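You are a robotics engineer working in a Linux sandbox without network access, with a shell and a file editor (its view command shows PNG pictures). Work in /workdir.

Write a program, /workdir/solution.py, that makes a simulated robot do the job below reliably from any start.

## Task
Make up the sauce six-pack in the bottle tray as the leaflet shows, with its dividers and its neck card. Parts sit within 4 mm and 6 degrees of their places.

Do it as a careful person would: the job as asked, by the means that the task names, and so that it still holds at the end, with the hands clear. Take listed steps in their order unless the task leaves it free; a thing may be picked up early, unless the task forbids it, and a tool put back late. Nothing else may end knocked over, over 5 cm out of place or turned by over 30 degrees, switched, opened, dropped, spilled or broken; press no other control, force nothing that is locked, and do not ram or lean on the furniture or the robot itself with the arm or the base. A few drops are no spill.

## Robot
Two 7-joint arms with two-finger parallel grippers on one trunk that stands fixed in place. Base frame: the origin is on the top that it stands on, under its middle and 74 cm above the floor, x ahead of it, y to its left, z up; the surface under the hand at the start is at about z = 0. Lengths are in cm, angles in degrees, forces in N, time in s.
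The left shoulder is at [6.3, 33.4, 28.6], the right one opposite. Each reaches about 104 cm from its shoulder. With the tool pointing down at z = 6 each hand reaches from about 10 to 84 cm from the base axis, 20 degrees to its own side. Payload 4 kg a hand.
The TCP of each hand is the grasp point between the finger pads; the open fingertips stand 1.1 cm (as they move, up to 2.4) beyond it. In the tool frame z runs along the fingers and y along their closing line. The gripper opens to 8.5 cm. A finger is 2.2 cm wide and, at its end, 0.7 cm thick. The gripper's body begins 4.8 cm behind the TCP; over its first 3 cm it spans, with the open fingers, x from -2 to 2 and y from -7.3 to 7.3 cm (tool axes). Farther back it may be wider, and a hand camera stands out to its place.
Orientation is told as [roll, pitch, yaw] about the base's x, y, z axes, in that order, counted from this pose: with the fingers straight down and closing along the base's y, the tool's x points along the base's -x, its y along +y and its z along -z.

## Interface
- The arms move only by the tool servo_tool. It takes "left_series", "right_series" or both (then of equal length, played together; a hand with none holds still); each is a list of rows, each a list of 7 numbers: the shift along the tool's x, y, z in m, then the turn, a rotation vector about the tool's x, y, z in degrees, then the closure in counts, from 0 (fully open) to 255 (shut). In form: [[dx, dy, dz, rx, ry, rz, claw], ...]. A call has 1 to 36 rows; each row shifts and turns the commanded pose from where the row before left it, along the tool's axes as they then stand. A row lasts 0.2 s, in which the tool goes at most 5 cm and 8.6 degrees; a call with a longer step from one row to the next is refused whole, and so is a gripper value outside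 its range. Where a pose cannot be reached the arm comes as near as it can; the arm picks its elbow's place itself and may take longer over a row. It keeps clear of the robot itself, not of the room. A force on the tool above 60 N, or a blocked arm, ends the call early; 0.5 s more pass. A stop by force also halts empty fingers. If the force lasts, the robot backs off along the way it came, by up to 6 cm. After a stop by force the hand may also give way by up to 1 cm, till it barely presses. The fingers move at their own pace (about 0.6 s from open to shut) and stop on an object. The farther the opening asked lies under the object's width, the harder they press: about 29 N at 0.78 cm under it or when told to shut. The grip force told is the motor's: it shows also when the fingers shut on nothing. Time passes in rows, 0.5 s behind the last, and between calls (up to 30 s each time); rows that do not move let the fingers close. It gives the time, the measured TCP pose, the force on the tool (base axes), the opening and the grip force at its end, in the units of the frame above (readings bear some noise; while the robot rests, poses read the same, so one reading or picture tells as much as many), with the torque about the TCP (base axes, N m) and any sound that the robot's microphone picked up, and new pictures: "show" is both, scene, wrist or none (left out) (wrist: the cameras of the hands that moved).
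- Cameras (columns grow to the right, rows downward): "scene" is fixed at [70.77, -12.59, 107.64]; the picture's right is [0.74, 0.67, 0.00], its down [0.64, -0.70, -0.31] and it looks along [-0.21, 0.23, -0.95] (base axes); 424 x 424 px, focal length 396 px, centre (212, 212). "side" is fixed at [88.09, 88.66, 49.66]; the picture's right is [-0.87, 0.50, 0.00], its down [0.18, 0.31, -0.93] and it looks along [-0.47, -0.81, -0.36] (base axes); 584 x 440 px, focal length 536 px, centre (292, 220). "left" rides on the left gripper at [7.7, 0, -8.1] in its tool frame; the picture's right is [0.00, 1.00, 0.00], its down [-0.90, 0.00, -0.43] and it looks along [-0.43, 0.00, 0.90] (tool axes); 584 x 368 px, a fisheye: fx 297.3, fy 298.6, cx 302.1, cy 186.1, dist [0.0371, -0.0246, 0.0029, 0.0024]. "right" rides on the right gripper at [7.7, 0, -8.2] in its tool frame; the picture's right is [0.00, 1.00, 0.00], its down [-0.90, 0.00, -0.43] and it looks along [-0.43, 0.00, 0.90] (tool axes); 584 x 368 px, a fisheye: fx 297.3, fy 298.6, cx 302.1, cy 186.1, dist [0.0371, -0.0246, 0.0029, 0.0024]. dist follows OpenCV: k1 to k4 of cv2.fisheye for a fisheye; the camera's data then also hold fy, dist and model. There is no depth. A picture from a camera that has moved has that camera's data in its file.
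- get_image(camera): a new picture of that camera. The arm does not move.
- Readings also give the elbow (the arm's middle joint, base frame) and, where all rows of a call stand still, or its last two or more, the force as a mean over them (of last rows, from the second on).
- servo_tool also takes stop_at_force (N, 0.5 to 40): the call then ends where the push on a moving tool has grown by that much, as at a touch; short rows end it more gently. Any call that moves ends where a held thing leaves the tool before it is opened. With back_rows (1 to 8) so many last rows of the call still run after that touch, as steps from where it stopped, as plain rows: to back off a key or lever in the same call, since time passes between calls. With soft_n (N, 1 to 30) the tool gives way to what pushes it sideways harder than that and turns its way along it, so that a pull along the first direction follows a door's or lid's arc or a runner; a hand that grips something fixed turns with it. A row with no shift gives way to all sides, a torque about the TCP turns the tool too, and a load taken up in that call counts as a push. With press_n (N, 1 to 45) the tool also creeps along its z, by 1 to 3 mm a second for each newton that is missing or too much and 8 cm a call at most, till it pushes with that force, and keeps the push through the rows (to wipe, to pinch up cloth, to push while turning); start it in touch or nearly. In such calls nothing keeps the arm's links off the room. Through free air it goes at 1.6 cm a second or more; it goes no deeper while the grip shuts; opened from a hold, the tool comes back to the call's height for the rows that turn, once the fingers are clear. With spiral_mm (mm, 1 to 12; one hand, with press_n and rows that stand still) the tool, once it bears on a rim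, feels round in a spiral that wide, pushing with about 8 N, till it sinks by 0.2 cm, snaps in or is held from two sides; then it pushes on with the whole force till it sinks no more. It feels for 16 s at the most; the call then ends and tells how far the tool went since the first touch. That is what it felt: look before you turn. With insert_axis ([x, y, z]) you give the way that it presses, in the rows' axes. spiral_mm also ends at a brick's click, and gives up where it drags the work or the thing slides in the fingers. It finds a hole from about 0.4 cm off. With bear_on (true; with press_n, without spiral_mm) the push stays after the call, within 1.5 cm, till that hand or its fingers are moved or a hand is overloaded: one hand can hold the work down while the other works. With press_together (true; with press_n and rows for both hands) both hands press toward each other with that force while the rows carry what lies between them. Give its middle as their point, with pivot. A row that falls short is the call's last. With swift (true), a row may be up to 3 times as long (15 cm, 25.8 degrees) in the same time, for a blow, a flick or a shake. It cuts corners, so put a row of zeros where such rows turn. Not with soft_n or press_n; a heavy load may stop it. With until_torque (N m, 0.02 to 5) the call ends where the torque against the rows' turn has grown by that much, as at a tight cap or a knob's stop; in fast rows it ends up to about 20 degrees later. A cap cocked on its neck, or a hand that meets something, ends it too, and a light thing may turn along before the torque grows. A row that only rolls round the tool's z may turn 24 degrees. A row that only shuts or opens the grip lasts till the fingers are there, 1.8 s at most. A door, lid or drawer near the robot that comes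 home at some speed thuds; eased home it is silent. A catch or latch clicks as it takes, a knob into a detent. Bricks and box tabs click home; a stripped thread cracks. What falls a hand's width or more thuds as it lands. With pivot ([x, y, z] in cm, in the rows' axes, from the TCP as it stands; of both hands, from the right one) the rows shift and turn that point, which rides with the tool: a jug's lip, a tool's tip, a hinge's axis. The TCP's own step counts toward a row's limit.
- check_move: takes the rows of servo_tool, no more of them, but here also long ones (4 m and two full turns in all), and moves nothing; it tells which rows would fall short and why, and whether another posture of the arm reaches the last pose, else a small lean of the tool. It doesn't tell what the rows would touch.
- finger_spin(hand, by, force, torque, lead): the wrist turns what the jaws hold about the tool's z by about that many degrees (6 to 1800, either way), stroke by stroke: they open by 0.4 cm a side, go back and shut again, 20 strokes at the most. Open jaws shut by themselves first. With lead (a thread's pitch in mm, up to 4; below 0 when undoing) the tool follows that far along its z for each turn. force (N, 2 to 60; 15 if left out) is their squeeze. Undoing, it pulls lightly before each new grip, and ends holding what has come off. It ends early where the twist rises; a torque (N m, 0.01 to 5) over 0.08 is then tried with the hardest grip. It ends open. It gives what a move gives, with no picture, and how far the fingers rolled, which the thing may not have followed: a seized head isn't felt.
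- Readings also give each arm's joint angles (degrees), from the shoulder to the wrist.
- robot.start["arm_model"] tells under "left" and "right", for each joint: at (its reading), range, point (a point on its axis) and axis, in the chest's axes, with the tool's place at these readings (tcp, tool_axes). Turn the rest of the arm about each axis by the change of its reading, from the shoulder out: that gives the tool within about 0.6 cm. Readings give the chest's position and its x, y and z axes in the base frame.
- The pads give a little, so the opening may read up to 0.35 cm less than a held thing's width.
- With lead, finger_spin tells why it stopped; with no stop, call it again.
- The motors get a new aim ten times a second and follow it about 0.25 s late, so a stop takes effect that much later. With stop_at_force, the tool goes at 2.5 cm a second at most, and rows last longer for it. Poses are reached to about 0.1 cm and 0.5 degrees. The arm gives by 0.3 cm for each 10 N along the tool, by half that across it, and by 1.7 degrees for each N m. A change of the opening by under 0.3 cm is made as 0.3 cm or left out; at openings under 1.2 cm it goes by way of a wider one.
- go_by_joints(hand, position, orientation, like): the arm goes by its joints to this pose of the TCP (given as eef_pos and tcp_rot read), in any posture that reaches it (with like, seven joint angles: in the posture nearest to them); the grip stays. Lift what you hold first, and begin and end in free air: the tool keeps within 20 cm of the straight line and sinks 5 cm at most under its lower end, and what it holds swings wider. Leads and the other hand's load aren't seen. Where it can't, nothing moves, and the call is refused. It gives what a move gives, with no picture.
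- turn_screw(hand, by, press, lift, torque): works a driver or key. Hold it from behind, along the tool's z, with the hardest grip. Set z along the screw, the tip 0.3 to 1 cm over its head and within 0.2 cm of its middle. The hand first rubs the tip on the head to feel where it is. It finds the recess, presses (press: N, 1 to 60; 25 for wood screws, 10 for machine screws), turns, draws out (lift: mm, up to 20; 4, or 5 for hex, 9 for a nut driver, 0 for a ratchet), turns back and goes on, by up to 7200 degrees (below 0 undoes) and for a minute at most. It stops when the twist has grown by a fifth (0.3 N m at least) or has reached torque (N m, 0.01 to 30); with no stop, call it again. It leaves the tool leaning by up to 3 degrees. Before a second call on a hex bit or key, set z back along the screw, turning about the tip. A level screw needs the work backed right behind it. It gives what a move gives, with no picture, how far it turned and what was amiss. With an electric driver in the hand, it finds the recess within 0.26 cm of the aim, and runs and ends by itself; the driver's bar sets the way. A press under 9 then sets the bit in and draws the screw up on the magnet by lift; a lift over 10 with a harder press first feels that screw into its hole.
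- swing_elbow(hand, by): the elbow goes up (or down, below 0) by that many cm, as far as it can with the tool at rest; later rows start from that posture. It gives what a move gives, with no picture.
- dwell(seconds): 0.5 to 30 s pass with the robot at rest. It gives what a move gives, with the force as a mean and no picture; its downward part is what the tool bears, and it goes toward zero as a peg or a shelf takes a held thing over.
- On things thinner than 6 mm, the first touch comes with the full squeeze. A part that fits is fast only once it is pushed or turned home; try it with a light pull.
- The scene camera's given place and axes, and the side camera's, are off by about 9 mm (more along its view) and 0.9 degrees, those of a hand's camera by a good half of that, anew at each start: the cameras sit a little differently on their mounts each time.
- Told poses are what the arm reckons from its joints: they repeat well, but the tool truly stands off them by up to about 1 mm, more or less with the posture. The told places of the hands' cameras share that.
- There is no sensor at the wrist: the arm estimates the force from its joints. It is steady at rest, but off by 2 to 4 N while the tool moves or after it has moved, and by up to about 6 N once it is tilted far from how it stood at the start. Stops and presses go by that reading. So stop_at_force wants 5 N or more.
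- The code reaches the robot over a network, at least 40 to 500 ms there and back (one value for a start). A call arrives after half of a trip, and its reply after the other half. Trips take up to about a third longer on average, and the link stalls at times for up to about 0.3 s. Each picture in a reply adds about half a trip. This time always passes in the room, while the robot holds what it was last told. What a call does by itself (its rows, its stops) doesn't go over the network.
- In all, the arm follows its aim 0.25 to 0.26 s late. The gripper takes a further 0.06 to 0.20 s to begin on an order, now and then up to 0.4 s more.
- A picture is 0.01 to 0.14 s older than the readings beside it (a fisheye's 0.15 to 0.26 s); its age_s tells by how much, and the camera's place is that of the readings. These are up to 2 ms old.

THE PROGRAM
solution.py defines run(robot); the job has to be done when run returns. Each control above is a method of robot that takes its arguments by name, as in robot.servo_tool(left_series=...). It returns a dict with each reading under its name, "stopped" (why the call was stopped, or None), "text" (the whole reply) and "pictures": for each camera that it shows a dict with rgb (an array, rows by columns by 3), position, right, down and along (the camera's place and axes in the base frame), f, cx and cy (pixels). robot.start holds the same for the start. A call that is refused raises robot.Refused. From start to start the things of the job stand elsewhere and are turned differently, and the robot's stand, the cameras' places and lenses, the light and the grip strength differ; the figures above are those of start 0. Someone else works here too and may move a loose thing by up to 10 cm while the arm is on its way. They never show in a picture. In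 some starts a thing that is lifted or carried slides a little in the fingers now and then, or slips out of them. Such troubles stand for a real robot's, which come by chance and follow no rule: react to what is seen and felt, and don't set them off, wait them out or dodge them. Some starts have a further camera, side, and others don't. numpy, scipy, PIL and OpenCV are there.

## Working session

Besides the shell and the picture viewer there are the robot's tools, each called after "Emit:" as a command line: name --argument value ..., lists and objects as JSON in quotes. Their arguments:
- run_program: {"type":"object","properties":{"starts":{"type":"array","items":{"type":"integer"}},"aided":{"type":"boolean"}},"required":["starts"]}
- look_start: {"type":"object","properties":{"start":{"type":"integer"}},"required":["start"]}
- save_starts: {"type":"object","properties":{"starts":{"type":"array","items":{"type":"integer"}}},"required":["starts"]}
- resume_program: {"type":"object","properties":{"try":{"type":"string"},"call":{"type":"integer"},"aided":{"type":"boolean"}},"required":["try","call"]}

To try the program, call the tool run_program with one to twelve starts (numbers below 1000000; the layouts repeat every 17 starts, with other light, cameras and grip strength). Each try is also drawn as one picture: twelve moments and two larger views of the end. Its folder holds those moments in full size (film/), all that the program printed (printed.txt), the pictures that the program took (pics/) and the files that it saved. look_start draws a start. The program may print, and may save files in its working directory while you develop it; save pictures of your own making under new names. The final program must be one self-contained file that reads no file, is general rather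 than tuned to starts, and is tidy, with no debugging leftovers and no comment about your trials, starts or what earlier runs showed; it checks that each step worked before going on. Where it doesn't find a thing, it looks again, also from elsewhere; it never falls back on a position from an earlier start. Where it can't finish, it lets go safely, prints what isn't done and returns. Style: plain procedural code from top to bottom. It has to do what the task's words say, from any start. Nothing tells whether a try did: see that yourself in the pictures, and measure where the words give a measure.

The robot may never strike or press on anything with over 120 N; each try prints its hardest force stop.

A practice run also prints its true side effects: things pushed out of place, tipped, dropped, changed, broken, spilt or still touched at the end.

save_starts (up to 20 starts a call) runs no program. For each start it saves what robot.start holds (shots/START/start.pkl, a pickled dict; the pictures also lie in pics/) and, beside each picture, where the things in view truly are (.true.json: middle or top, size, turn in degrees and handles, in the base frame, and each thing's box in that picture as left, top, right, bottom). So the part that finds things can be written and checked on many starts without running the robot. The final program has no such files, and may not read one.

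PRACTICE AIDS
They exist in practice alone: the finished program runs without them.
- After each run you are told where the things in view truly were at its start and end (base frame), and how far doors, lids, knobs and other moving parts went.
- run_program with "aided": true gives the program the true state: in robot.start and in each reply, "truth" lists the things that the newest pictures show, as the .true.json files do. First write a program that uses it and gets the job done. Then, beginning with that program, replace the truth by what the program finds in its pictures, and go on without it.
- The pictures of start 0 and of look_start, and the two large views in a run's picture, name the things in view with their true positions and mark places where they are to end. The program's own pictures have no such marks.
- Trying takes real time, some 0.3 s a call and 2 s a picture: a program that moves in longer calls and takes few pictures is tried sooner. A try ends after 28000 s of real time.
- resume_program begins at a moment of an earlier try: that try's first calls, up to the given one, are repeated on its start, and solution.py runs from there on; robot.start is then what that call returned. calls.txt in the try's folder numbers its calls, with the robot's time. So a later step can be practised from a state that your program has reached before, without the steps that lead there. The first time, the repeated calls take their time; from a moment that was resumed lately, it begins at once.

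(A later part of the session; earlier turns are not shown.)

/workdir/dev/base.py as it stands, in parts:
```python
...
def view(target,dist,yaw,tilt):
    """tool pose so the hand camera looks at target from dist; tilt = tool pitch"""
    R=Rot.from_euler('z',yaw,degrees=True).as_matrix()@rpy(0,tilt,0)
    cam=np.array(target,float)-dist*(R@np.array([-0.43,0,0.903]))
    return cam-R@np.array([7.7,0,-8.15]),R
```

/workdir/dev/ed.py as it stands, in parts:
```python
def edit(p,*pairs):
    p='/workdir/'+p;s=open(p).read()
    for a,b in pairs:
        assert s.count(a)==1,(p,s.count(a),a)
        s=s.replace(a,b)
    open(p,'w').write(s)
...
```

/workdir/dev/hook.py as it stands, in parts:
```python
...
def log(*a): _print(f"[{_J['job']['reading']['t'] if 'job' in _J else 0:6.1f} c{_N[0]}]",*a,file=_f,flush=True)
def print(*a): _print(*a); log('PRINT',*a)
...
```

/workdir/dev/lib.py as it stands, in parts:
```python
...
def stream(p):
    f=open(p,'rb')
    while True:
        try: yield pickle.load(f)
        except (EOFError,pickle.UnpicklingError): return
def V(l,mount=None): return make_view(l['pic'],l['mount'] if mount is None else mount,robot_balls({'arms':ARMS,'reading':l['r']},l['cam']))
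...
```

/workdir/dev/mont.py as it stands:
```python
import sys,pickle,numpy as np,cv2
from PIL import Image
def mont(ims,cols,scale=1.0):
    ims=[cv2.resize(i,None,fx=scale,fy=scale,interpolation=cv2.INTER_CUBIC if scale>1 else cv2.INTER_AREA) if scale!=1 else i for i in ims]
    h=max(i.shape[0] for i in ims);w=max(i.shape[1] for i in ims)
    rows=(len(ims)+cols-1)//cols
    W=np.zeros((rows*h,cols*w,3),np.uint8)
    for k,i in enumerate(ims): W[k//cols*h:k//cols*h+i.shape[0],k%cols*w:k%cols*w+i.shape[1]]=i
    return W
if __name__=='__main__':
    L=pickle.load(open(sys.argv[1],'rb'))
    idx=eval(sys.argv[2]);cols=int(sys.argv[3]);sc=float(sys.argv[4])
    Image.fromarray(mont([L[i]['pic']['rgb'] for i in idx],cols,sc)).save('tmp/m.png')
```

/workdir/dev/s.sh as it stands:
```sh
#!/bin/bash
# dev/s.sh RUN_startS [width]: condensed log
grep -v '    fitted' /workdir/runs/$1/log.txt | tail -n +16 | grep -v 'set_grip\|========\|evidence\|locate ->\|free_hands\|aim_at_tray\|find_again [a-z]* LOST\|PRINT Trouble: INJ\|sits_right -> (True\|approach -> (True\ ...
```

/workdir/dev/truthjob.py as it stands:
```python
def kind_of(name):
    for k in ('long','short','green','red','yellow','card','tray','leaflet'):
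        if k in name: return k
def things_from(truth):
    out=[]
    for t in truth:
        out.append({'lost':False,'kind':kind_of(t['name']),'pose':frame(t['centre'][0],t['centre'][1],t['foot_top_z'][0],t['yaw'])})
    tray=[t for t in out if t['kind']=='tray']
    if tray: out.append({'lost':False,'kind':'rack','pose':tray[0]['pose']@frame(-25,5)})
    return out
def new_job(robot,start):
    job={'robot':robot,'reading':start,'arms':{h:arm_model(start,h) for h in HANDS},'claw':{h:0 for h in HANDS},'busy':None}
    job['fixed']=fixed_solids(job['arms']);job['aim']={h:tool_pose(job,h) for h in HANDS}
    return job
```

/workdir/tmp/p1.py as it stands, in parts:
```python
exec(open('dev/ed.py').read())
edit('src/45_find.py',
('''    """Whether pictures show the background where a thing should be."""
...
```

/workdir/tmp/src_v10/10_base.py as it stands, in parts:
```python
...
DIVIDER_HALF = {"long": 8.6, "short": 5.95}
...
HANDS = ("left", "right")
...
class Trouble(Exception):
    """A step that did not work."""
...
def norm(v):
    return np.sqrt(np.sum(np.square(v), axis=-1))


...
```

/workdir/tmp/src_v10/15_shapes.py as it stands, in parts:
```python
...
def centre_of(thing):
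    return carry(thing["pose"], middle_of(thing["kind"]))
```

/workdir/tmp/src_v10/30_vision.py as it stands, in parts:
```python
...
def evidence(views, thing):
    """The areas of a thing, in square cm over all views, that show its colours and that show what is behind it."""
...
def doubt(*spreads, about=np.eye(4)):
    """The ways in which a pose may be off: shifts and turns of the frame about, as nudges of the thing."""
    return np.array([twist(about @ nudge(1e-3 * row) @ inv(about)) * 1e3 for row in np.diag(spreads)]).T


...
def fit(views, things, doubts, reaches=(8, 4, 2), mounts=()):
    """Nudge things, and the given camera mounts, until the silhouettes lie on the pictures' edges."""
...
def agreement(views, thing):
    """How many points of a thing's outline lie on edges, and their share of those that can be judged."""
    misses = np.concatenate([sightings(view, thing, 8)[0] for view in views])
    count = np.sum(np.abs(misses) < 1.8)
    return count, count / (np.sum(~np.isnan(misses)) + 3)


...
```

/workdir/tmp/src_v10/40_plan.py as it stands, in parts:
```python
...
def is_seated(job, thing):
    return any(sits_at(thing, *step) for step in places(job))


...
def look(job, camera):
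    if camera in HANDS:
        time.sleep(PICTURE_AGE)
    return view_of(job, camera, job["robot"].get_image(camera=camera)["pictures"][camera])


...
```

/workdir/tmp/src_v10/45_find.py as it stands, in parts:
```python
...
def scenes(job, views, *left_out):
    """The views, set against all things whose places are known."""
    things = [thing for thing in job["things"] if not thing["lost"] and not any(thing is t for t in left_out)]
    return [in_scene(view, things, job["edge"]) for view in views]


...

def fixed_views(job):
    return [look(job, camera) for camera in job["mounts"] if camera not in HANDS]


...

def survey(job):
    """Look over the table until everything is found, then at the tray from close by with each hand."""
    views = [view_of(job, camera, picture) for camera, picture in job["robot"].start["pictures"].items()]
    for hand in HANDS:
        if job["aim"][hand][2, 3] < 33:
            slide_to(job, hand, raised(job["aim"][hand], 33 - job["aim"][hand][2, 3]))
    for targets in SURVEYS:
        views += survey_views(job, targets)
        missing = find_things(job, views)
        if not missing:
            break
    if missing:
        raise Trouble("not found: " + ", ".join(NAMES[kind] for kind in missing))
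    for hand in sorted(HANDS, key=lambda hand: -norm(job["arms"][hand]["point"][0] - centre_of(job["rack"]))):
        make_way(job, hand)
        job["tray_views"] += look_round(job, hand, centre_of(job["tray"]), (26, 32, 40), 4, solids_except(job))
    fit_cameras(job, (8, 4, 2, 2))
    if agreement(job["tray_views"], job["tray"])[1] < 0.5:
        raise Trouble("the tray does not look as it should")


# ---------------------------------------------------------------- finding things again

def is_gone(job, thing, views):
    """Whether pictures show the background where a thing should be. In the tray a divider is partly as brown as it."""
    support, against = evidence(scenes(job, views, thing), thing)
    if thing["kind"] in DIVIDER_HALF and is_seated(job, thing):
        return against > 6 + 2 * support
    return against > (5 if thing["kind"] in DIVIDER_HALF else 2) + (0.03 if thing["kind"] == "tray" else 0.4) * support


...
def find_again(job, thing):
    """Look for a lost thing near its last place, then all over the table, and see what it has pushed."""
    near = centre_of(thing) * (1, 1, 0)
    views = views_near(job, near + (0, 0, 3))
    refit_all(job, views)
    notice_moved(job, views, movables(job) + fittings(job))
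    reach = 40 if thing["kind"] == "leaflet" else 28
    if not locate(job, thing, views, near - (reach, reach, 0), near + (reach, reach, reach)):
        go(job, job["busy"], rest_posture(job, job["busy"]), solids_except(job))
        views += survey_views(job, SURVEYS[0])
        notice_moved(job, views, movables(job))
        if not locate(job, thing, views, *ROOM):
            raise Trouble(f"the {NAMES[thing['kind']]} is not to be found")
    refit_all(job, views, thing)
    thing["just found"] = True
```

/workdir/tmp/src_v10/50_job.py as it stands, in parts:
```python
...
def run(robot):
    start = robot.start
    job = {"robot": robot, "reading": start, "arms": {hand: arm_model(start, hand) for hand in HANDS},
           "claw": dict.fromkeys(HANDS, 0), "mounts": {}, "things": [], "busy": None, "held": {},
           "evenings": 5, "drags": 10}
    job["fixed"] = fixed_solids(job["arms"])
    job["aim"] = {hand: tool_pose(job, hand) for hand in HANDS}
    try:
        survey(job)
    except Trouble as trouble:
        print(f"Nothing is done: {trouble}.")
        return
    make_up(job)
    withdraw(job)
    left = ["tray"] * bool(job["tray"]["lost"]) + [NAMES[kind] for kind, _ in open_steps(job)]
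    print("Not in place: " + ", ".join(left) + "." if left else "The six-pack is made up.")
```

View /workdir/tmp/m.png

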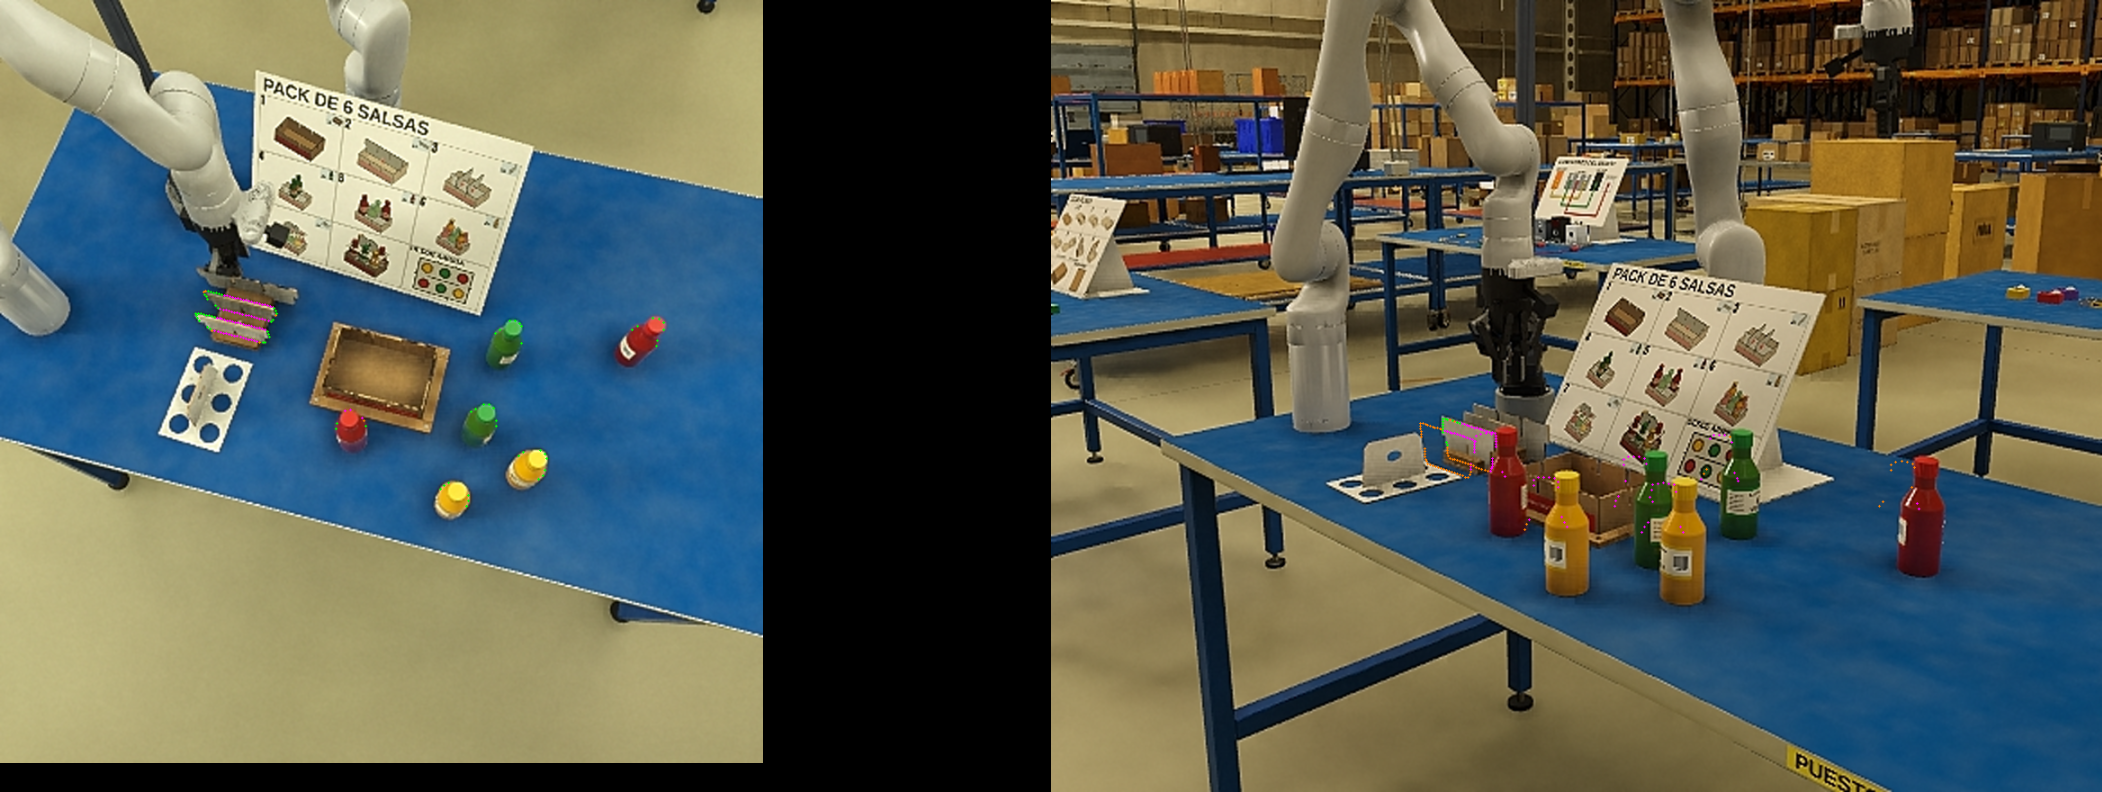

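```bash
cd /workdir; cat > tmp/r8.py <<'E'
exec(open('dev/lib.py').read())
import os
dirs=[d for d in sorted(glob.glob('runs/0*_start*')) if int(d[5:8]) in (20,22,26,29,30,31,32) and os.path.exists(d+'/states.pkl')]
for d in dirs[int(sys.argv[1])::2]:
    try: S=next(stream(d+'/states.pkl'))
    except StopIteration: continue
    c=min(S);job=S[c][0];L=[]
    for x in stream(d+'/log.pkl'):
        L+=x
        if L[-1]['call']>c+8: break
    out=d[5:]
    for cam in ('scene','side'):
        ls=[l for l in L if l['cam']==cam and l['call']<=c]
        if not ls: continue
        old_m=job['mounts'][cam]
        def score(m):
            v=V(ls[-1],m);e=np.array([evidence(scenes(job,[v],t),t) for t in job['things']]);a=np.array([agreement([v],t) for t in job['things']])
            return f"ag {e[:,1].sum():.0f}/{e[:,0].sum():.0f} n {a[:,0].sum():.0f} sh {a[:,0].sum()/(a[:,0]/np.maximum(a[:,1],1e-9)).sum():.2f}"
        m=np.zeros(6);t0=time.process_time()
        vs=[V(l,m) for l in ls[-1:]];things=[dict(t) for t in job['things']]
        fit(vs,things,[np.zeros((6,6))]*len(things),(28,20,12,7,4,2),[m]);t1=time.process_time()-t0
        out+=f" | {cam} {score(old_m)} -> {score(m)}"
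    print(out,flush=True)
E
(OMP_NUM_THREADS=1 python tmp/r8.py 0 > tmp/r8a.txt & OMP_NUM_THREADS=1 python tmp/r8.py 1 > tmp/r8b.txt; wait); sort tmp/r8a.txt tmp/r8b.txt | sed 's/_start/ /'
```

```text
020 300 | scene ag 5/1566 n 421 sh 0.86 -> ag 5/1569 n 418 sh 0.87 | side ag 1/686 n 285 sh 0.65 -> ag 1/685 n 347 sh 0.79
020 301 | scene ag 1/1383 n 253 sh 0.87 -> ag 1/1386 n 246 sh 0.86 | side ag 0/881 n 368 sh 0.64 -> ag 0/888 n 506 sh 0.83
020 302 | scene ag 0/1607 n 439 sh 0.88 -> ag 0/1607 n 436 sh 0.87 | side ag 1/515 n 203 sh 0.64 -> ag 1/517 n 226 sh 0.66
020 303 | scene ag 1/1070 n 402 sh 0.84 -> ag 0/1088 n 411 sh 0.87 | side ag 0/568 n 339 sh 0.62 -> ag 0/577 n 467 sh 0.83
020 304 | scene ag 0/610 n 375 sh 0.84 -> ag 0/626 n 375 sh 0.85 | side ag 0/1083 n 528 sh 0.85 -> ag 0/1087 n 564 sh 0.90
020 305 | scene ag 4/1381 n 355 sh 0.89 -> ag 3/1382 n 351 sh 0.89 | side ag 2/605 n 390 sh 0.79 -> ag 0/605 n 419 sh 0.82
020 306 | scene ag 0/1621 n 389 sh 0.86 -> ag 0/1622 n 392 sh 0.87 | side ag 0/710 n 278 sh 0.68 -> ag 0/717 n 287 sh 0.71
020 307 | scene ag 1/1533 n 351 sh 0.90 -> ag 1/1533 n 347 sh 0.89 | side ag 3/674 n 155 sh 0.62 -> ag 2/680 n 168 sh 0.65
020 308 | scene ag 2/345 n 281 sh 0.77 -> ag 1/352 n 308 sh 0.84 | side ag 1/861 n 328 sh 0.65 -> ag 0/857 n 420 sh 0.83
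020 309 | scene ag 4/1304 n 426 sh 0.87 -> ag 4/1303 n 432 sh 0.88 | side ag 0/808 n 288 sh 0.71 -> ag 0/815 n 308 sh 0.73
020 310 | scene ag 0/1619 n 396 sh 0.86 -> ag 0/1618 n 402 sh 0.87 | side ag 1/702 n 231 sh 0.66 -> ag 1/708 n 252 sh 0.70
020 311 | scene ag 0/1367 n 249 sh 0.85 -> ag 0/1368 n 253 sh 0.85 | side ag 0/921 n 394 sh 0.72 -> ag 0/935 n 454 sh 0.82
022 400 | scene ag 1/1423 n 416 sh 0.91 -> ag 2/1435 n 426 sh 0.92 | side ag 0/1056 n 445 sh 0.81 -> ag 0/1058 n 470 sh 0.87
022 401 | scene ag 0/1150 n 173 sh 0.85 -> ag 0/1148 n 171 sh 0.84 | side ag 0/927 n 386 sh 0.77 -> ag 0/925 n 393 sh 0.78
022 402 | scene ag 3/1578 n 368 sh 0.85 -> ag 2/1585 n 369 sh 0.86 | side ag 1/930 n 339 sh 0.76 -> ag 0/947 n 385 sh 0.85
022 403 | scene ag 0/370 n 287 sh 0.82 -> ag 0/376 n 286 sh 0.82 | side ag 0/1159 n 436 sh 0.74 -> ag 0/1176 n 535 sh 0.91
022 404 | scene ag 1/1625 n 375 sh 0.86 -> ag 1/1621 n 378 sh 0.86 | side ag 1/618 n 270 sh 0.61 -> ag 1/630 n 323 sh 0.72
022 405 | scene ag 2/1318 n 387 sh 0.83 -> ag 2/1328 n 409 sh 0.88 | side ag 2/481 n 130 sh 0.59 -> ag 1/486 n 137 sh 0.61
022 406 | scene ag 0/494 n 181 sh 0.72 -> ag 0/490 n 187 sh 0.72 | side ag 0/1149 n 650 sh 0.90 -> ag 0/1145 n 662 sh 0.92
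022 407 | scene ag 0/848 n 86 sh 0.85 -> ag 0/856 n 86 sh 0.88 | side ag 0/515 n 263 sh 0.72 -> ag 0/521 n 268 sh 0.74
022 408 | scene ag 1/1603 n 423 sh 0.87 -> ag 1/1606 n 426 sh 0.88 | side ag 1/877 n 375 sh 0.65 -> ag 0/885 n 524 sh 0.89
022 409 | scene ag 0/1565 n 531 sh 0.87 -> ag 0/1568 n 536 sh 0.89 | side ag 1/760 n 242 sh 0.64 -> ag 1/782 n 269 sh 0.70
022 410 | scene ag 5/1337 n 193 sh 0.73 -> ag 3/1356 n 209 sh 0.80 | side ag 0/537 n 235 sh 0.59 -> ag 0/549 n 311 sh 0.75
022 411 | scene ag 0/1265 n 357 sh 0.84 -> ag 0/1278 n 390 sh 0.91 | side ag 0/912 n 388 sh 0.69 -> ag 0/919 n 508 sh 0.88
026 500 | scene ag 0/511 n 260 sh 0.81 -> ag 0/515 n 268 sh 0.83 | side ag 0/1031 n 291 sh 0.80 -> ag 0/1038 n 291 sh 0.79
026 501 | scene ag 2/1631 n 487 sh 0.88 -> ag 0/1628 n 488 sh 0.88 | side ag 0/855 n 358 sh 0.81 -> ag 0/855 n 365 sh 0.82
026 502 | scene ag 0/1402 n 450 sh 0.91 -> ag 0/1415 n 455 sh 0.92 | side ag 0/932 n 410 sh 0.77 -> ag 0/933 n 427 sh 0.82
026 503 | scene ag 0/1118 n 222 sh 0.77 -> ag 0/1129 n 245 sh 0.86 | side ag 0/724 n 366 sh 0.70 -> ag 0/742 n 431 sh 0.83
026 504 | scene ag 0/1629 n 411 sh 0.87 -> ag 0/1627 n 413 sh 0.88 | side ag 3/719 n 283 sh 0.62 -> ag 0/732 n 360 sh 0.77
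026 505 | scene ag 0/299 n 128 sh 0.70 -> ag 0/289 n 126 sh 0.68 | side ag 0/1009 n 521 sh 0.85 -> ag 0/1015 n 543 sh 0.88
026 506 | scene ag 0/1489 n 388 sh 0.86 -> ag 0/1491 n 387 sh 0.86 | side ag 0/866 n 356 sh 0.74 -> ag 0/877 n 411 sh 0.83
026 507 | scene ag 2/1163 n 195 sh 0.72 -> ag 0/1169 n 204 sh 0.75 | side ag 0/670 n 297 sh 0.75 -> ag 0/676 n 324 sh 0.76
026 508 | scene ag 0/487 n 353 sh 0.84 -> ag 0/494 n 354 sh 0.84 | side ag 0/937 n 521 sh 0.76 -> ag 0/939 n 606 sh 0.90
026 509 | scene ag 1/765 n 264 sh 0.77 -> ag 2/778 n 277 sh 0.81 | side ag 3/798 n 353 sh 0.53 -> ag 1/805 n 590 sh 0.88
026 510 | scene ag 0/1568 n 477 sh 0.88 -> ag 0/1565 n 478 sh 0.88 | side ag 1/904 n 329 sh 0.74 -> ag 0/914 n 367 sh 0.80
026 511 | scene ag 0/1584 n 508 sh 0.89 -> ag 0/1583 n 511 sh 0.89 | side ag 0/808 n 294 sh 0.71 -> ag 0/822 n 345 sh 0.79
029 700 | scene ag 1/1477 n 400 sh 0.85 -> ag 1/1475 n 400 sh 0.84 | side ag 1/615 n 278 sh 0.63 -> ag 0/622 n 343 sh 0.73
029 701 | scene ag 0/1601 n 439 sh 0.86 -> ag 0/1601 n 443 sh 0.87 | side ag 0/583 n 197 sh 0.64 -> ag 0/594 n 213 sh 0.68
029 702 | scene ag 1/1537 n 261 sh 0.79 -> ag 1/1541 n 260 sh 0.79 | side ag 0/717 n 344 sh 0.79 -> ag 0/724 n 340 sh 0.78
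029 703 | scene ag 4/1440 n 415 sh 0.88 -> ag 3/1447 n 404 sh 0.87 | side ag 2/465 n 255 sh 0.71 -> ag 2/471 n 291 sh 0.82
029 704 | scene ag 7/1276 n 319 sh 0.86 -> ag 2/1295 n 316 sh 0.87 | side ag 1/635 n 157 sh 0.47 -> ag 0/654 n 281 sh 0.80
029 705 | scene ag 0/1340 n 415 sh 0.90 -> ag 0/1340 n 419 sh 0.91 | side ag 5/643 n 168 sh 0.47 -> ag 1/689 n 259 sh 0.75
029 706 | scene ag 4/1252 n 422 sh 0.91 -> ag 4/1257 n 426 sh 0.91 | side ag 0/844 n 400 sh 0.82 -> ag 0/851 n 413 sh 0.85
029 707 | scene ag 6/1422 n 309 sh 0.82 -> ag 2/1435 n 334 sh 0.87 | side ag 3/696 n 262 sh 0.65 -> ag 3/721 n 339 sh 0.84
029 708 | scene ag 5/1413 n 297 sh 0.79 -> ag 3/1424 n 307 sh 0.83 | side ag 1/727 n 286 sh 0.68 -> ag 1/736 n 338 sh 0.80
029 709 | scene ag 0/930 n 150 sh 0.82 -> ag 0/919 n 151 sh 0.84 | side ag 1/642 n 246 sh 0.62 -> ag 0/663 n 323 sh 0.82
029 710 | scene ag 0/1188 n 322 sh 0.88 -> ag 0/1185 n 327 sh 0.89 | side ag 0/820 n 353 sh 0.69 -> ag 0/837 n 438 sh 0.84
029 711 | scene ag 3/1209 n 367 sh 0.90 -> ag 3/1214 n 367 sh 0.91 | side ag 1/444 n 122 sh 0.58 -> ag 1/444 n 131 sh 0.61
030 620 | scene ag 2/1633 n 474 sh 0.88 -> ag 2/1633 n 476 sh 0.88 | side ag 1/654 n 342 sh 0.64 -> ag 1/664 n 470 sh 0.85
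030 621 | scene ag 0/1384 n 445 sh 0.91 -> ag 0/1387 n 449 sh 0.92 | side ag 0/922 n 646 sh 0.84 -> ag 0/925 n 667 sh 0.86
030 622 | scene ag 0/1100 n 230 sh 0.73 -> ag 0/1105 n 259 sh 0.82 | side ag 0/973 n 402 sh 0.60 -> ag 0/984 n 612 sh 0.89
030 623 | scene ag 0/1523 n 431 sh 0.88 -> ag 0/1521 n 433 sh 0.88 | side ag 1/711 n 262 sh 0.67 -> ag 1/716 n 303 sh 0.72
030 624 | scene ag 0/615 n 203 sh 0.65 -> ag 0/613 n 249 sh 0.81 | side ag 0/1002 n 490 sh 0.82 -> ag 0/1016 n 525 sh 0.88
030 625 | scene ag 0/1523 n 371 sh 0.85 -> ag 0/1520 n 372 sh 0.86 | side ag 0/799 n 306 sh 0.69 -> ag 0/808 n 363 sh 0.79
030 626 | scene ag 0/1079 n 409 sh 0.86 -> ag 0/1080 n 418 sh 0.86 | side ag 0/534 n 166 sh 0.67 -> ag 0/540 n 162 sh 0.67
030 627 | scene ag 0/1356 n 384 sh 0.90 -> ag 0/1358 n 384 sh 0.90 | side ag 0/1108 n 651 sh 0.90 -> ag 0/1103 n 655 sh 0.90
030 628 | scene ag 5/1046 n 161 sh 0.43 -> ag 1/1094 n 313 sh 0.83 | side ag 1/962 n 252 sh 0.78 -> ag 0/974 n 267 sh 0.82
030 629 | scene ag 0/1474 n 431 sh 0.86 -> ag 0/1472 n 440 sh 0.87 | side ag 2/817 n 313 sh 0.73 -> ag 0/833 n 351 sh 0.80
030 630 | scene ag 0/1613 n 500 sh 0.87 -> ag 0/1616 n 495 sh 0.87 | side ag 1/678 n 221 sh 0.65 -> ag 0/690 n 257 sh 0.74
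030 631 | scene ag 0/1174 n 186 sh 0.73 -> ag 0/1187 n 201 sh 0.80 | side ag 1/436 n 168 sh 0.64 -> ag 1/448 n 192 sh 0.71
031 640 | scene ag 0/1584 n 366 sh 0.87 -> ag 0/1585 n 363 sh 0.86 | side ag 1/751 n 270 sh 0.59 -> ag 0/767 n 366 sh 0.81
031 641 | scene ag 0/1307 n 215 sh 0.85 -> ag 0/1308 n 223 sh 0.87 | side ag 7/599 n 239 sh 0.65 -> ag 1/626 n 324 sh 0.82
031 642 | scene ag 0/1519 n 456 sh 0.86 -> ag 0/1522 n 475 sh 0.88 | side ag 0/916 n 346 sh 0.69 -> ag 0/930 n 436 sh 0.85
031 643 | scene ag 1/873 n 312 sh 0.87 -> ag 0/874 n 311 sh 0.87 | side ag 1/680 n 286 sh 0.74 -> ag 0/685 n 302 sh 0.76
031 644 | scene ag 0/575 n 199 sh 0.73 -> ag 0/566 n 221 sh 0.83 | side ag 0/1227 n 641 sh 0.87 -> ag 0/1234 n 651 sh 0.88
031 645 | scene ag 5/1467 n 276 sh 0.85 -> ag 4/1477 n 275 sh 0.86 | side ag 2/720 n 197 sh 0.55 -> ag 0/747 n 302 sh 0.83
031 646 | scene ag 1/1648 n 417 sh 0.87 -> ag 0/1650 n 420 sh 0.88 | side ag 0/676 n 303 sh 0.75 -> ag 0/674 n 310 sh 0.77
031 647 | scene ag 5/1237 n 382 sh 0.89 -> ag 5/1243 n 375 sh 0.89 | side ag 1/898 n 277 sh 0.74 -> ag 0/909 n 298 sh 0.78
031 648 | scene ag 0/1408 n 353 sh 0.88 -> ag 0/1413 n 356 sh 0.89 | side ag 2/579 n 222 sh 0.62 -> ag 0/603 n 277 sh 0.74
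031 649 | scene ag 1/1334 n 368 sh 0.88 -> ag 1/1337 n 367 sh 0.89 | side ag 0/1010 n 486 sh 0.73 -> ag 0/1016 n 603 sh 0.90
031 650 | scene ag 3/1574 n 403 sh 0.90 -> ag 3/1580 n 419 sh 0.91 | side ag 0/936 n 441 sh 0.71 -> ag 0/950 n 578 sh 0.90
031 651 | scene ag 0/730 n 134 sh 0.81 -> ag 0/765 n 142 sh 0.88 | side ag 0/777 n 372 sh 0.77 -> ag 0/792 n 393 sh 0.80
032 660 | scene ag 0/1066 n 456 sh 0.86 -> ag 0/1073 n 468 sh 0.88 | side ag 6/512 n 88 sh 0.49 -> ag 8/520 n 87 sh 0.50
032 661 | scene ag 0/1128 n 253 sh 0.76 -> ag 0/1138 n 290 sh 0.87 | side ag 0/358 n 174 sh 0.66 -> ag 0/359 n 178 sh 0.68
032 662 | scene ag 0/904 n 123 sh 0.75 -> ag 0/895 n 124 sh 0.77 | side ag 4/640 n 208 sh 0.63 -> ag 0/672 n 270 sh 0.82
032 663 | scene ag 0/1594 n 384 sh 0.86 -> ag 0/1593 n 389 sh 0.86 | side ag 1/957 n 429 sh 0.68 -> ag 0/962 n 571 sh 0.89
032 664 | scene ag 0/1526 n 324 sh 0.85 -> ag 0/1526 n 320 sh 0.85 | side ag 134/373 n 69 sh 0.28 -> ag 0/655 n 188 sh 0.63
032 665 | scene ag 0/1377 n 361 sh 0.89 -> ag 0/1382 n 366 sh 0.89 | side ag 1/756 n 253 sh 0.73 -> ag 1/760 n 261 sh 0.75
032 666 | scene ag 3/1535 n 347 sh 0.84 -> ag 1/1535 n 354 sh 0.85 | side ag 2/667 n 321 sh 0.66 -> ag 0/670 n 442 sh 0.85
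032 667 | scene ag 0/1588 n 498 sh 0.86 -> ag 0/1586 n 514 sh 0.89 | side ag 0/890 n 323 sh 0.70 -> ag 0/908 n 364 sh 0.80
032 668 | scene ag 7/463 n 161 sh 0.49 -> ag 0/510 n 282 sh 0.82 | side ag 1/1168 n 398 sh 0.82 -> ag 0/1171 n 424 sh 0.85
032 669 | scene ag 0/1553 n 448 sh 0.91 -> ag 0/1569 n 460 sh 0.92 | side ag 0/939 n 407 sh 0.78 -> ag 0/942 n 420 sh 0.80
032 670 | scene ag 2/425 n 319 sh 0.82 -> ag 2/434 n 325 sh 0.84 | side ag 3/680 n 212 sh 0.52 -> ag 0/719 n 323 sh 0.79
032 671 | scene ag 0/1604 n 470 sh 0.88 -> ag 0/1601 n 469 sh 0.88 | side ag 0/547 n 263 sh 0.74 -> ag 0/558 n 268 sh 0.74
```

```bash
cd /workdir && cat > tmp/ed2.py <<'E'
import sys;sys.path.insert(0,'dev')
from ed import edit
edit('src/45_find.py',
('''def survey(job):
''','''def fit_fixed_camera(job, camera, views):
    """Fit a fixed camera anew to all things, as it may see little of the tray. If it won't fit, it is left out."""
    mount, things = job["mounts"][camera], job["things"]
    latest = [view for view in views if view["mount"] is mount][-1:]
    mount[:] = 0
    fit(latest, things, [doubt(0, 0, 0, 0, 0, 0)] * len(things), (28, 20, 12, 7, 4, 2), [mount])
    support, against = np.sum([evidence(scenes(job, latest, thing), thing) for thing in things], 0)
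    if against > 0.05 * support:
        del job["mounts"][camera]


def survey(job):
'''),
('''        raise Trouble("the tray does not look as it should")
''','''        raise Trouble("the tray does not look as it should")
    for camera in fixed_cameras(job):
        fit_fixed_camera(job, camera, views)
'''),
('''def fixed_views(job):
    return [look(job, camera) for camera in job["mounts"] if camera not in HANDS]
''','''def fixed_cameras(job):
    return [camera for camera in job["mounts"] if camera not in HANDS]


def fixed_views(job):
    return [look(job, camera) for camera in fixed_cameras(job)]
'''),
('''    support, against = evidence(scenes(job, views, thing), thing)
    if thing["kind"] in DIVIDER_HALF and is_seated(job, thing):
''','''    support, against = evidence(scenes(job, views, thing), thing)
    against /= 1 + thing.get("false alarms", 0)
    if thing["kind"] in DIVIDER_HALF and is_seated(job, thing):
'''),
('''    near = centre_of(thing) * (1, 1, 0)
''','''    last_place = centre_of(thing)
    near = last_place * (1, 1, 0)
'''),
('''    thing["just found"] = True
''','''    thing["just found"] = True
    thing["false alarms"] = thing.get("false alarms", 0) + 1 if norm(centre_of(thing) - last_place) < 1 else 0
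'''))
E
python tmp/ed2.py && ./build.sh && python dev/tidy.py; cat dev/inject.py | head -40
```

```text
2128 solution.py
unused ['run'] dups []
undefined ['about']
["# The leaflet's steps: the part, and its place in the tray (x, y, z, yaw).", '# Each kind of thing as a camera sees it: a union of convex pieces, less its holes.', '        seen &= points[:, 2] > BOTTLE_SHOULDER  # The glass below mirrors what is around it.', "# How far a camera may be off: on its mount, then still with the arm's posture or, if fixed, away from the tray.", '# Where to try next when a part meets a rim: shifts along and across the pads.', '# How far a part may have slid down in the fingers. A stop higher above its place than that is a rim.', '# The fingertips reach this much deeper for a divider that they take edge to edge, so as not to pass over it.']


# ================================================================ practice only: let go on the way
_P={'long':.7,'short':.6,'card':.7,'green':.3,'red':.3,'yellow':.35}
_R={}
def _rng(job):
    if 'r' not in _R: _R['r']=np.random.default_rng(int(np.asarray(job['robot'].start['pictures']['scene']['rgb']).sum())+_N[0])
    return _R['r']
_transfer=transfer
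def transfer(job,plan):
    rng=_rng(job);part,hand=plan['part'],plan['hand']
    if job['held'] or part.get('tested') or rng.random()>_P[part['kind']]:
        part['tested']=True
        return _transfer(job,plan)
    part['tested']=True
    take(job,plan)
    share=0 if rng.random()<.25 else rng.uniform(0,1.05)
    if share:
        held=burden(plan);room=surroundings(job,hand,opening_of(job,hand),solids_except(job,part),held['load'])
        way=[joints(job,hand)]+route(room,joints(job,hand),plan['put']['q'],held['keep'])
        x=min(share,.999)*(len(way)-1);i=int(x)
        follow(job,hand,way[1:i+1]+[way[i]+(x-i)*(way[i+1]-way[i])])
    log('INJECT',part['kind'],round(share,2),tool_pose(job,hand)[:3,3])
    set_grip(job,hand,plan['grip']['width']+.8);slide_to(job,hand,raised(job['aim'][hand],4));set_grip(job,hand,0)
    raise Trouble(f'INJECT {_N[0]}')
_plan_step=plan_step
def plan_step(job,kind,place):
    for part in loose_parts(job):
        if part['kind']==kind and not stands(part) and not part.get('dragged'):
            part['dragged']=True
            p=plan_drag(job,part) if _rng(job).random()<.5 else None
            if p:
                job['drags']+=1;log('TEST',_plan(p));return p
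    return _plan_step(job,kind,place)
```

```bash
cd /workdir && cp -r src tmp/src_v11; dev/s.sh 032_start665 170 | sed -n '/INJECT card/,$p' | grep -v 'take ->' | head -24; echo; dev/s.sh 032_start668 150 | awk '{split($1,a,"c"); n=a[2]+0} n>=139 && n<=425' | grep -v 'take ->\|stopped servo\|drag ->' | head -50
```

```text
[c455] INJECT card 0 [ 7.43 51.11 14.32]
[c473] find_again -> card at [ 7.11 48.39 3.2 ] lean 0 err [ 0.11 -0.11 0. ] tilt 0 (3.4s)
[c473] plan_step -> left cost 4.2 grip 0.3,3.0 lean 20 to [20. 24.98 9.3 ] lean 0
[c480] stopped servo_tool stopped in row 3 (left hand): the force on the tool changed by as much as was asked
[c481] PRINT Trouble: the hand met something on its way to the neck card.
[c493] find_again -> card at [ 9.66 53.27 3.2 ] lean 0 err [ 0.06 -0.13 0. ] tilt 0 (2.8s)
[c493] plan_step -> left cost 3.5 grip 0.3,3.0 lean 10 to [20. 24.98 9.3 ] lean 0
[c502] stopped servo_tool stopped in row 4 (left hand): the held thing left the tool
[c502] PRINT Trouble: the neck card is not in the hand.
[c517] find_again -> card at [ 9.87 53.3 3.2 ] lean 0 err [ 0.07 -0.1 0. ] tilt 0 (2.7s)
[c517] plan_step -> left cost 3.6 grip 0.3,3.0 lean 10 to [20. 24.98 9.3 ] lean 0
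[c531] lower -> (True, array([-0. , 0.07, -0.11, -0.11, -0.23, 0.08]), [0.9, 1.5, 4.3]) (0.0s)
[c538] pack_is_whole -> True (0.5s)
[c542] PRINT The six-pack is made up.

[c154] find_again -> short at [21.06 37.41 0.7 ] lean 83 err [-0.04 0.01 0. ] tilt 83 (10.7s)
[c154] plan_step -> left cost 5.2 grip 0.3,2.6 lean 20 to [19.89 22.34 0.3 ] lean 0
[c166] approach -> (False, 'short LOST at [25.02 50.07 3.5 ] lean 0 err [0.02 0.07 0. ] tilt 0') (1.1s)
[c178] find_again -> short at [24.89 49.96 3.5 ] lean 0 err [-0.11 -0.04 0. ] tilt 0 (10.1s)
[c178] plan_step -> left cost 4.3 grip 0.3,2.6 lean 20 to [19.89 22.34 0.3 ] lean 0
[c194] lower -> (True, array([-0.02, -0.01, -0.02, -0.21, -0.1 , -0.02]), [0.7, 1.0, 1.3]) (0.0s)
[c198] plan_step -> DRAG right [ 9.57 -2.9 -0. ] short at [20.97 37.51 0.86] lean 82 err [-0.13 0.11 0.16] tilt 83 (5.4s)
[c225] find_again -> short at [23.15 37.37 0.63] lean 82 err [-0.05 -0.03 -0.07] tilt 83 (9.9s)
[c225] plan_step -> DRAG left [5.88 1.19 0. ] short at [23.15 37.37 0.63] lean 82 err [-0.05 -0.03 -0.07] tilt 83 (3.7s)
[c249] find_again -> short at [23.53 37.65 0.87] lean 83 err [-0.07 0.05 0.17] tilt 84 (10.9s)
[c249] plan_step -> DRAG right [ 3. -0.08 -0. ] short at [23.53 37.65 0.87] lean 83 err [-0.07 0.05 0.17] tilt 84 (3.1s)
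[c275] find_again -> short at [25.35 37.85 0.15] lean 90 err [-0.05 -0.05 -0.45] tilt 81 (9.4s)
[c275] plan_step -> DRAG right [2.13 2.11 0. ] short at [25.35 37.85 0.15] lean 90 err [-0.05 -0.05 -0.45] tilt 81 (4.4s)
[c299] find_again -> short at [25.51 37.94 0.15] lean 90 err [ 0.01 -0.06 -0.45] tilt 81 (10.0s)
[c299] plan_step -> DRAG right [2.11 2.13 0. ] short at [25.51 37.94 0.15] lean 90 err [ 0.01 -0.06 -0.45] tilt 81 (4.4s)
[c323] find_again -> short at [25.77 38.11 0.15] lean 90 err [-0.03 0.01 -0.45] tilt 82 (10.0s)
[c323] plan_step -> DRAG right [2.06 2.19 0. ] short at [25.77 38.11 0.15] lean 90 err [-0.03 0.01 -0.45] tilt 82 (5.1s)
[c347] find_again -> short at [26.04 38.29 0.15] lean 90 err [ 0.04 -0.01 -0.05] tilt 90 (9.3s)
[c347] plan_step -> DRAG right [2. 2.24 0. ] short at [26.04 38.29 0.15] lean 90 err [ 0.04 -0.01 -0.05] tilt 90 (5.2s)
[c371] find_again -> short at [27.04 39.75 0.15] lean 90 err [-0.06 -0.05 -0.05] tilt 90 (10.3s)
[c371] plan_step -> left cost 14.3 grip 5.8,7.2 lean 90 to [ 50. -15. 13.] lean 45 HANDOVER
[c408] lower -> (True, array([ 0. , -0.02, 0.02, -0.2 , 0.1 , 0.1 ]), [-2.2, -2.1, 1.0]) (0.0s)
[c412] plan_step -> right cost 1.2 grip 2.6,5.0 lean 10 to [17.24 24.99 0.3 ] lean 0
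[c422] INJECT green 0.44 [13.61 17.95 20.73]
```

```bash
cd /workdir && sed -i 's/"evenings": 5, "drags": 10}/"evenings": 5, "drags": 15}/' src/50_job.py && cp src/* tmp/src_v11/ && ./build.sh dev/hook.py
```

```text
2241 solution.py
```

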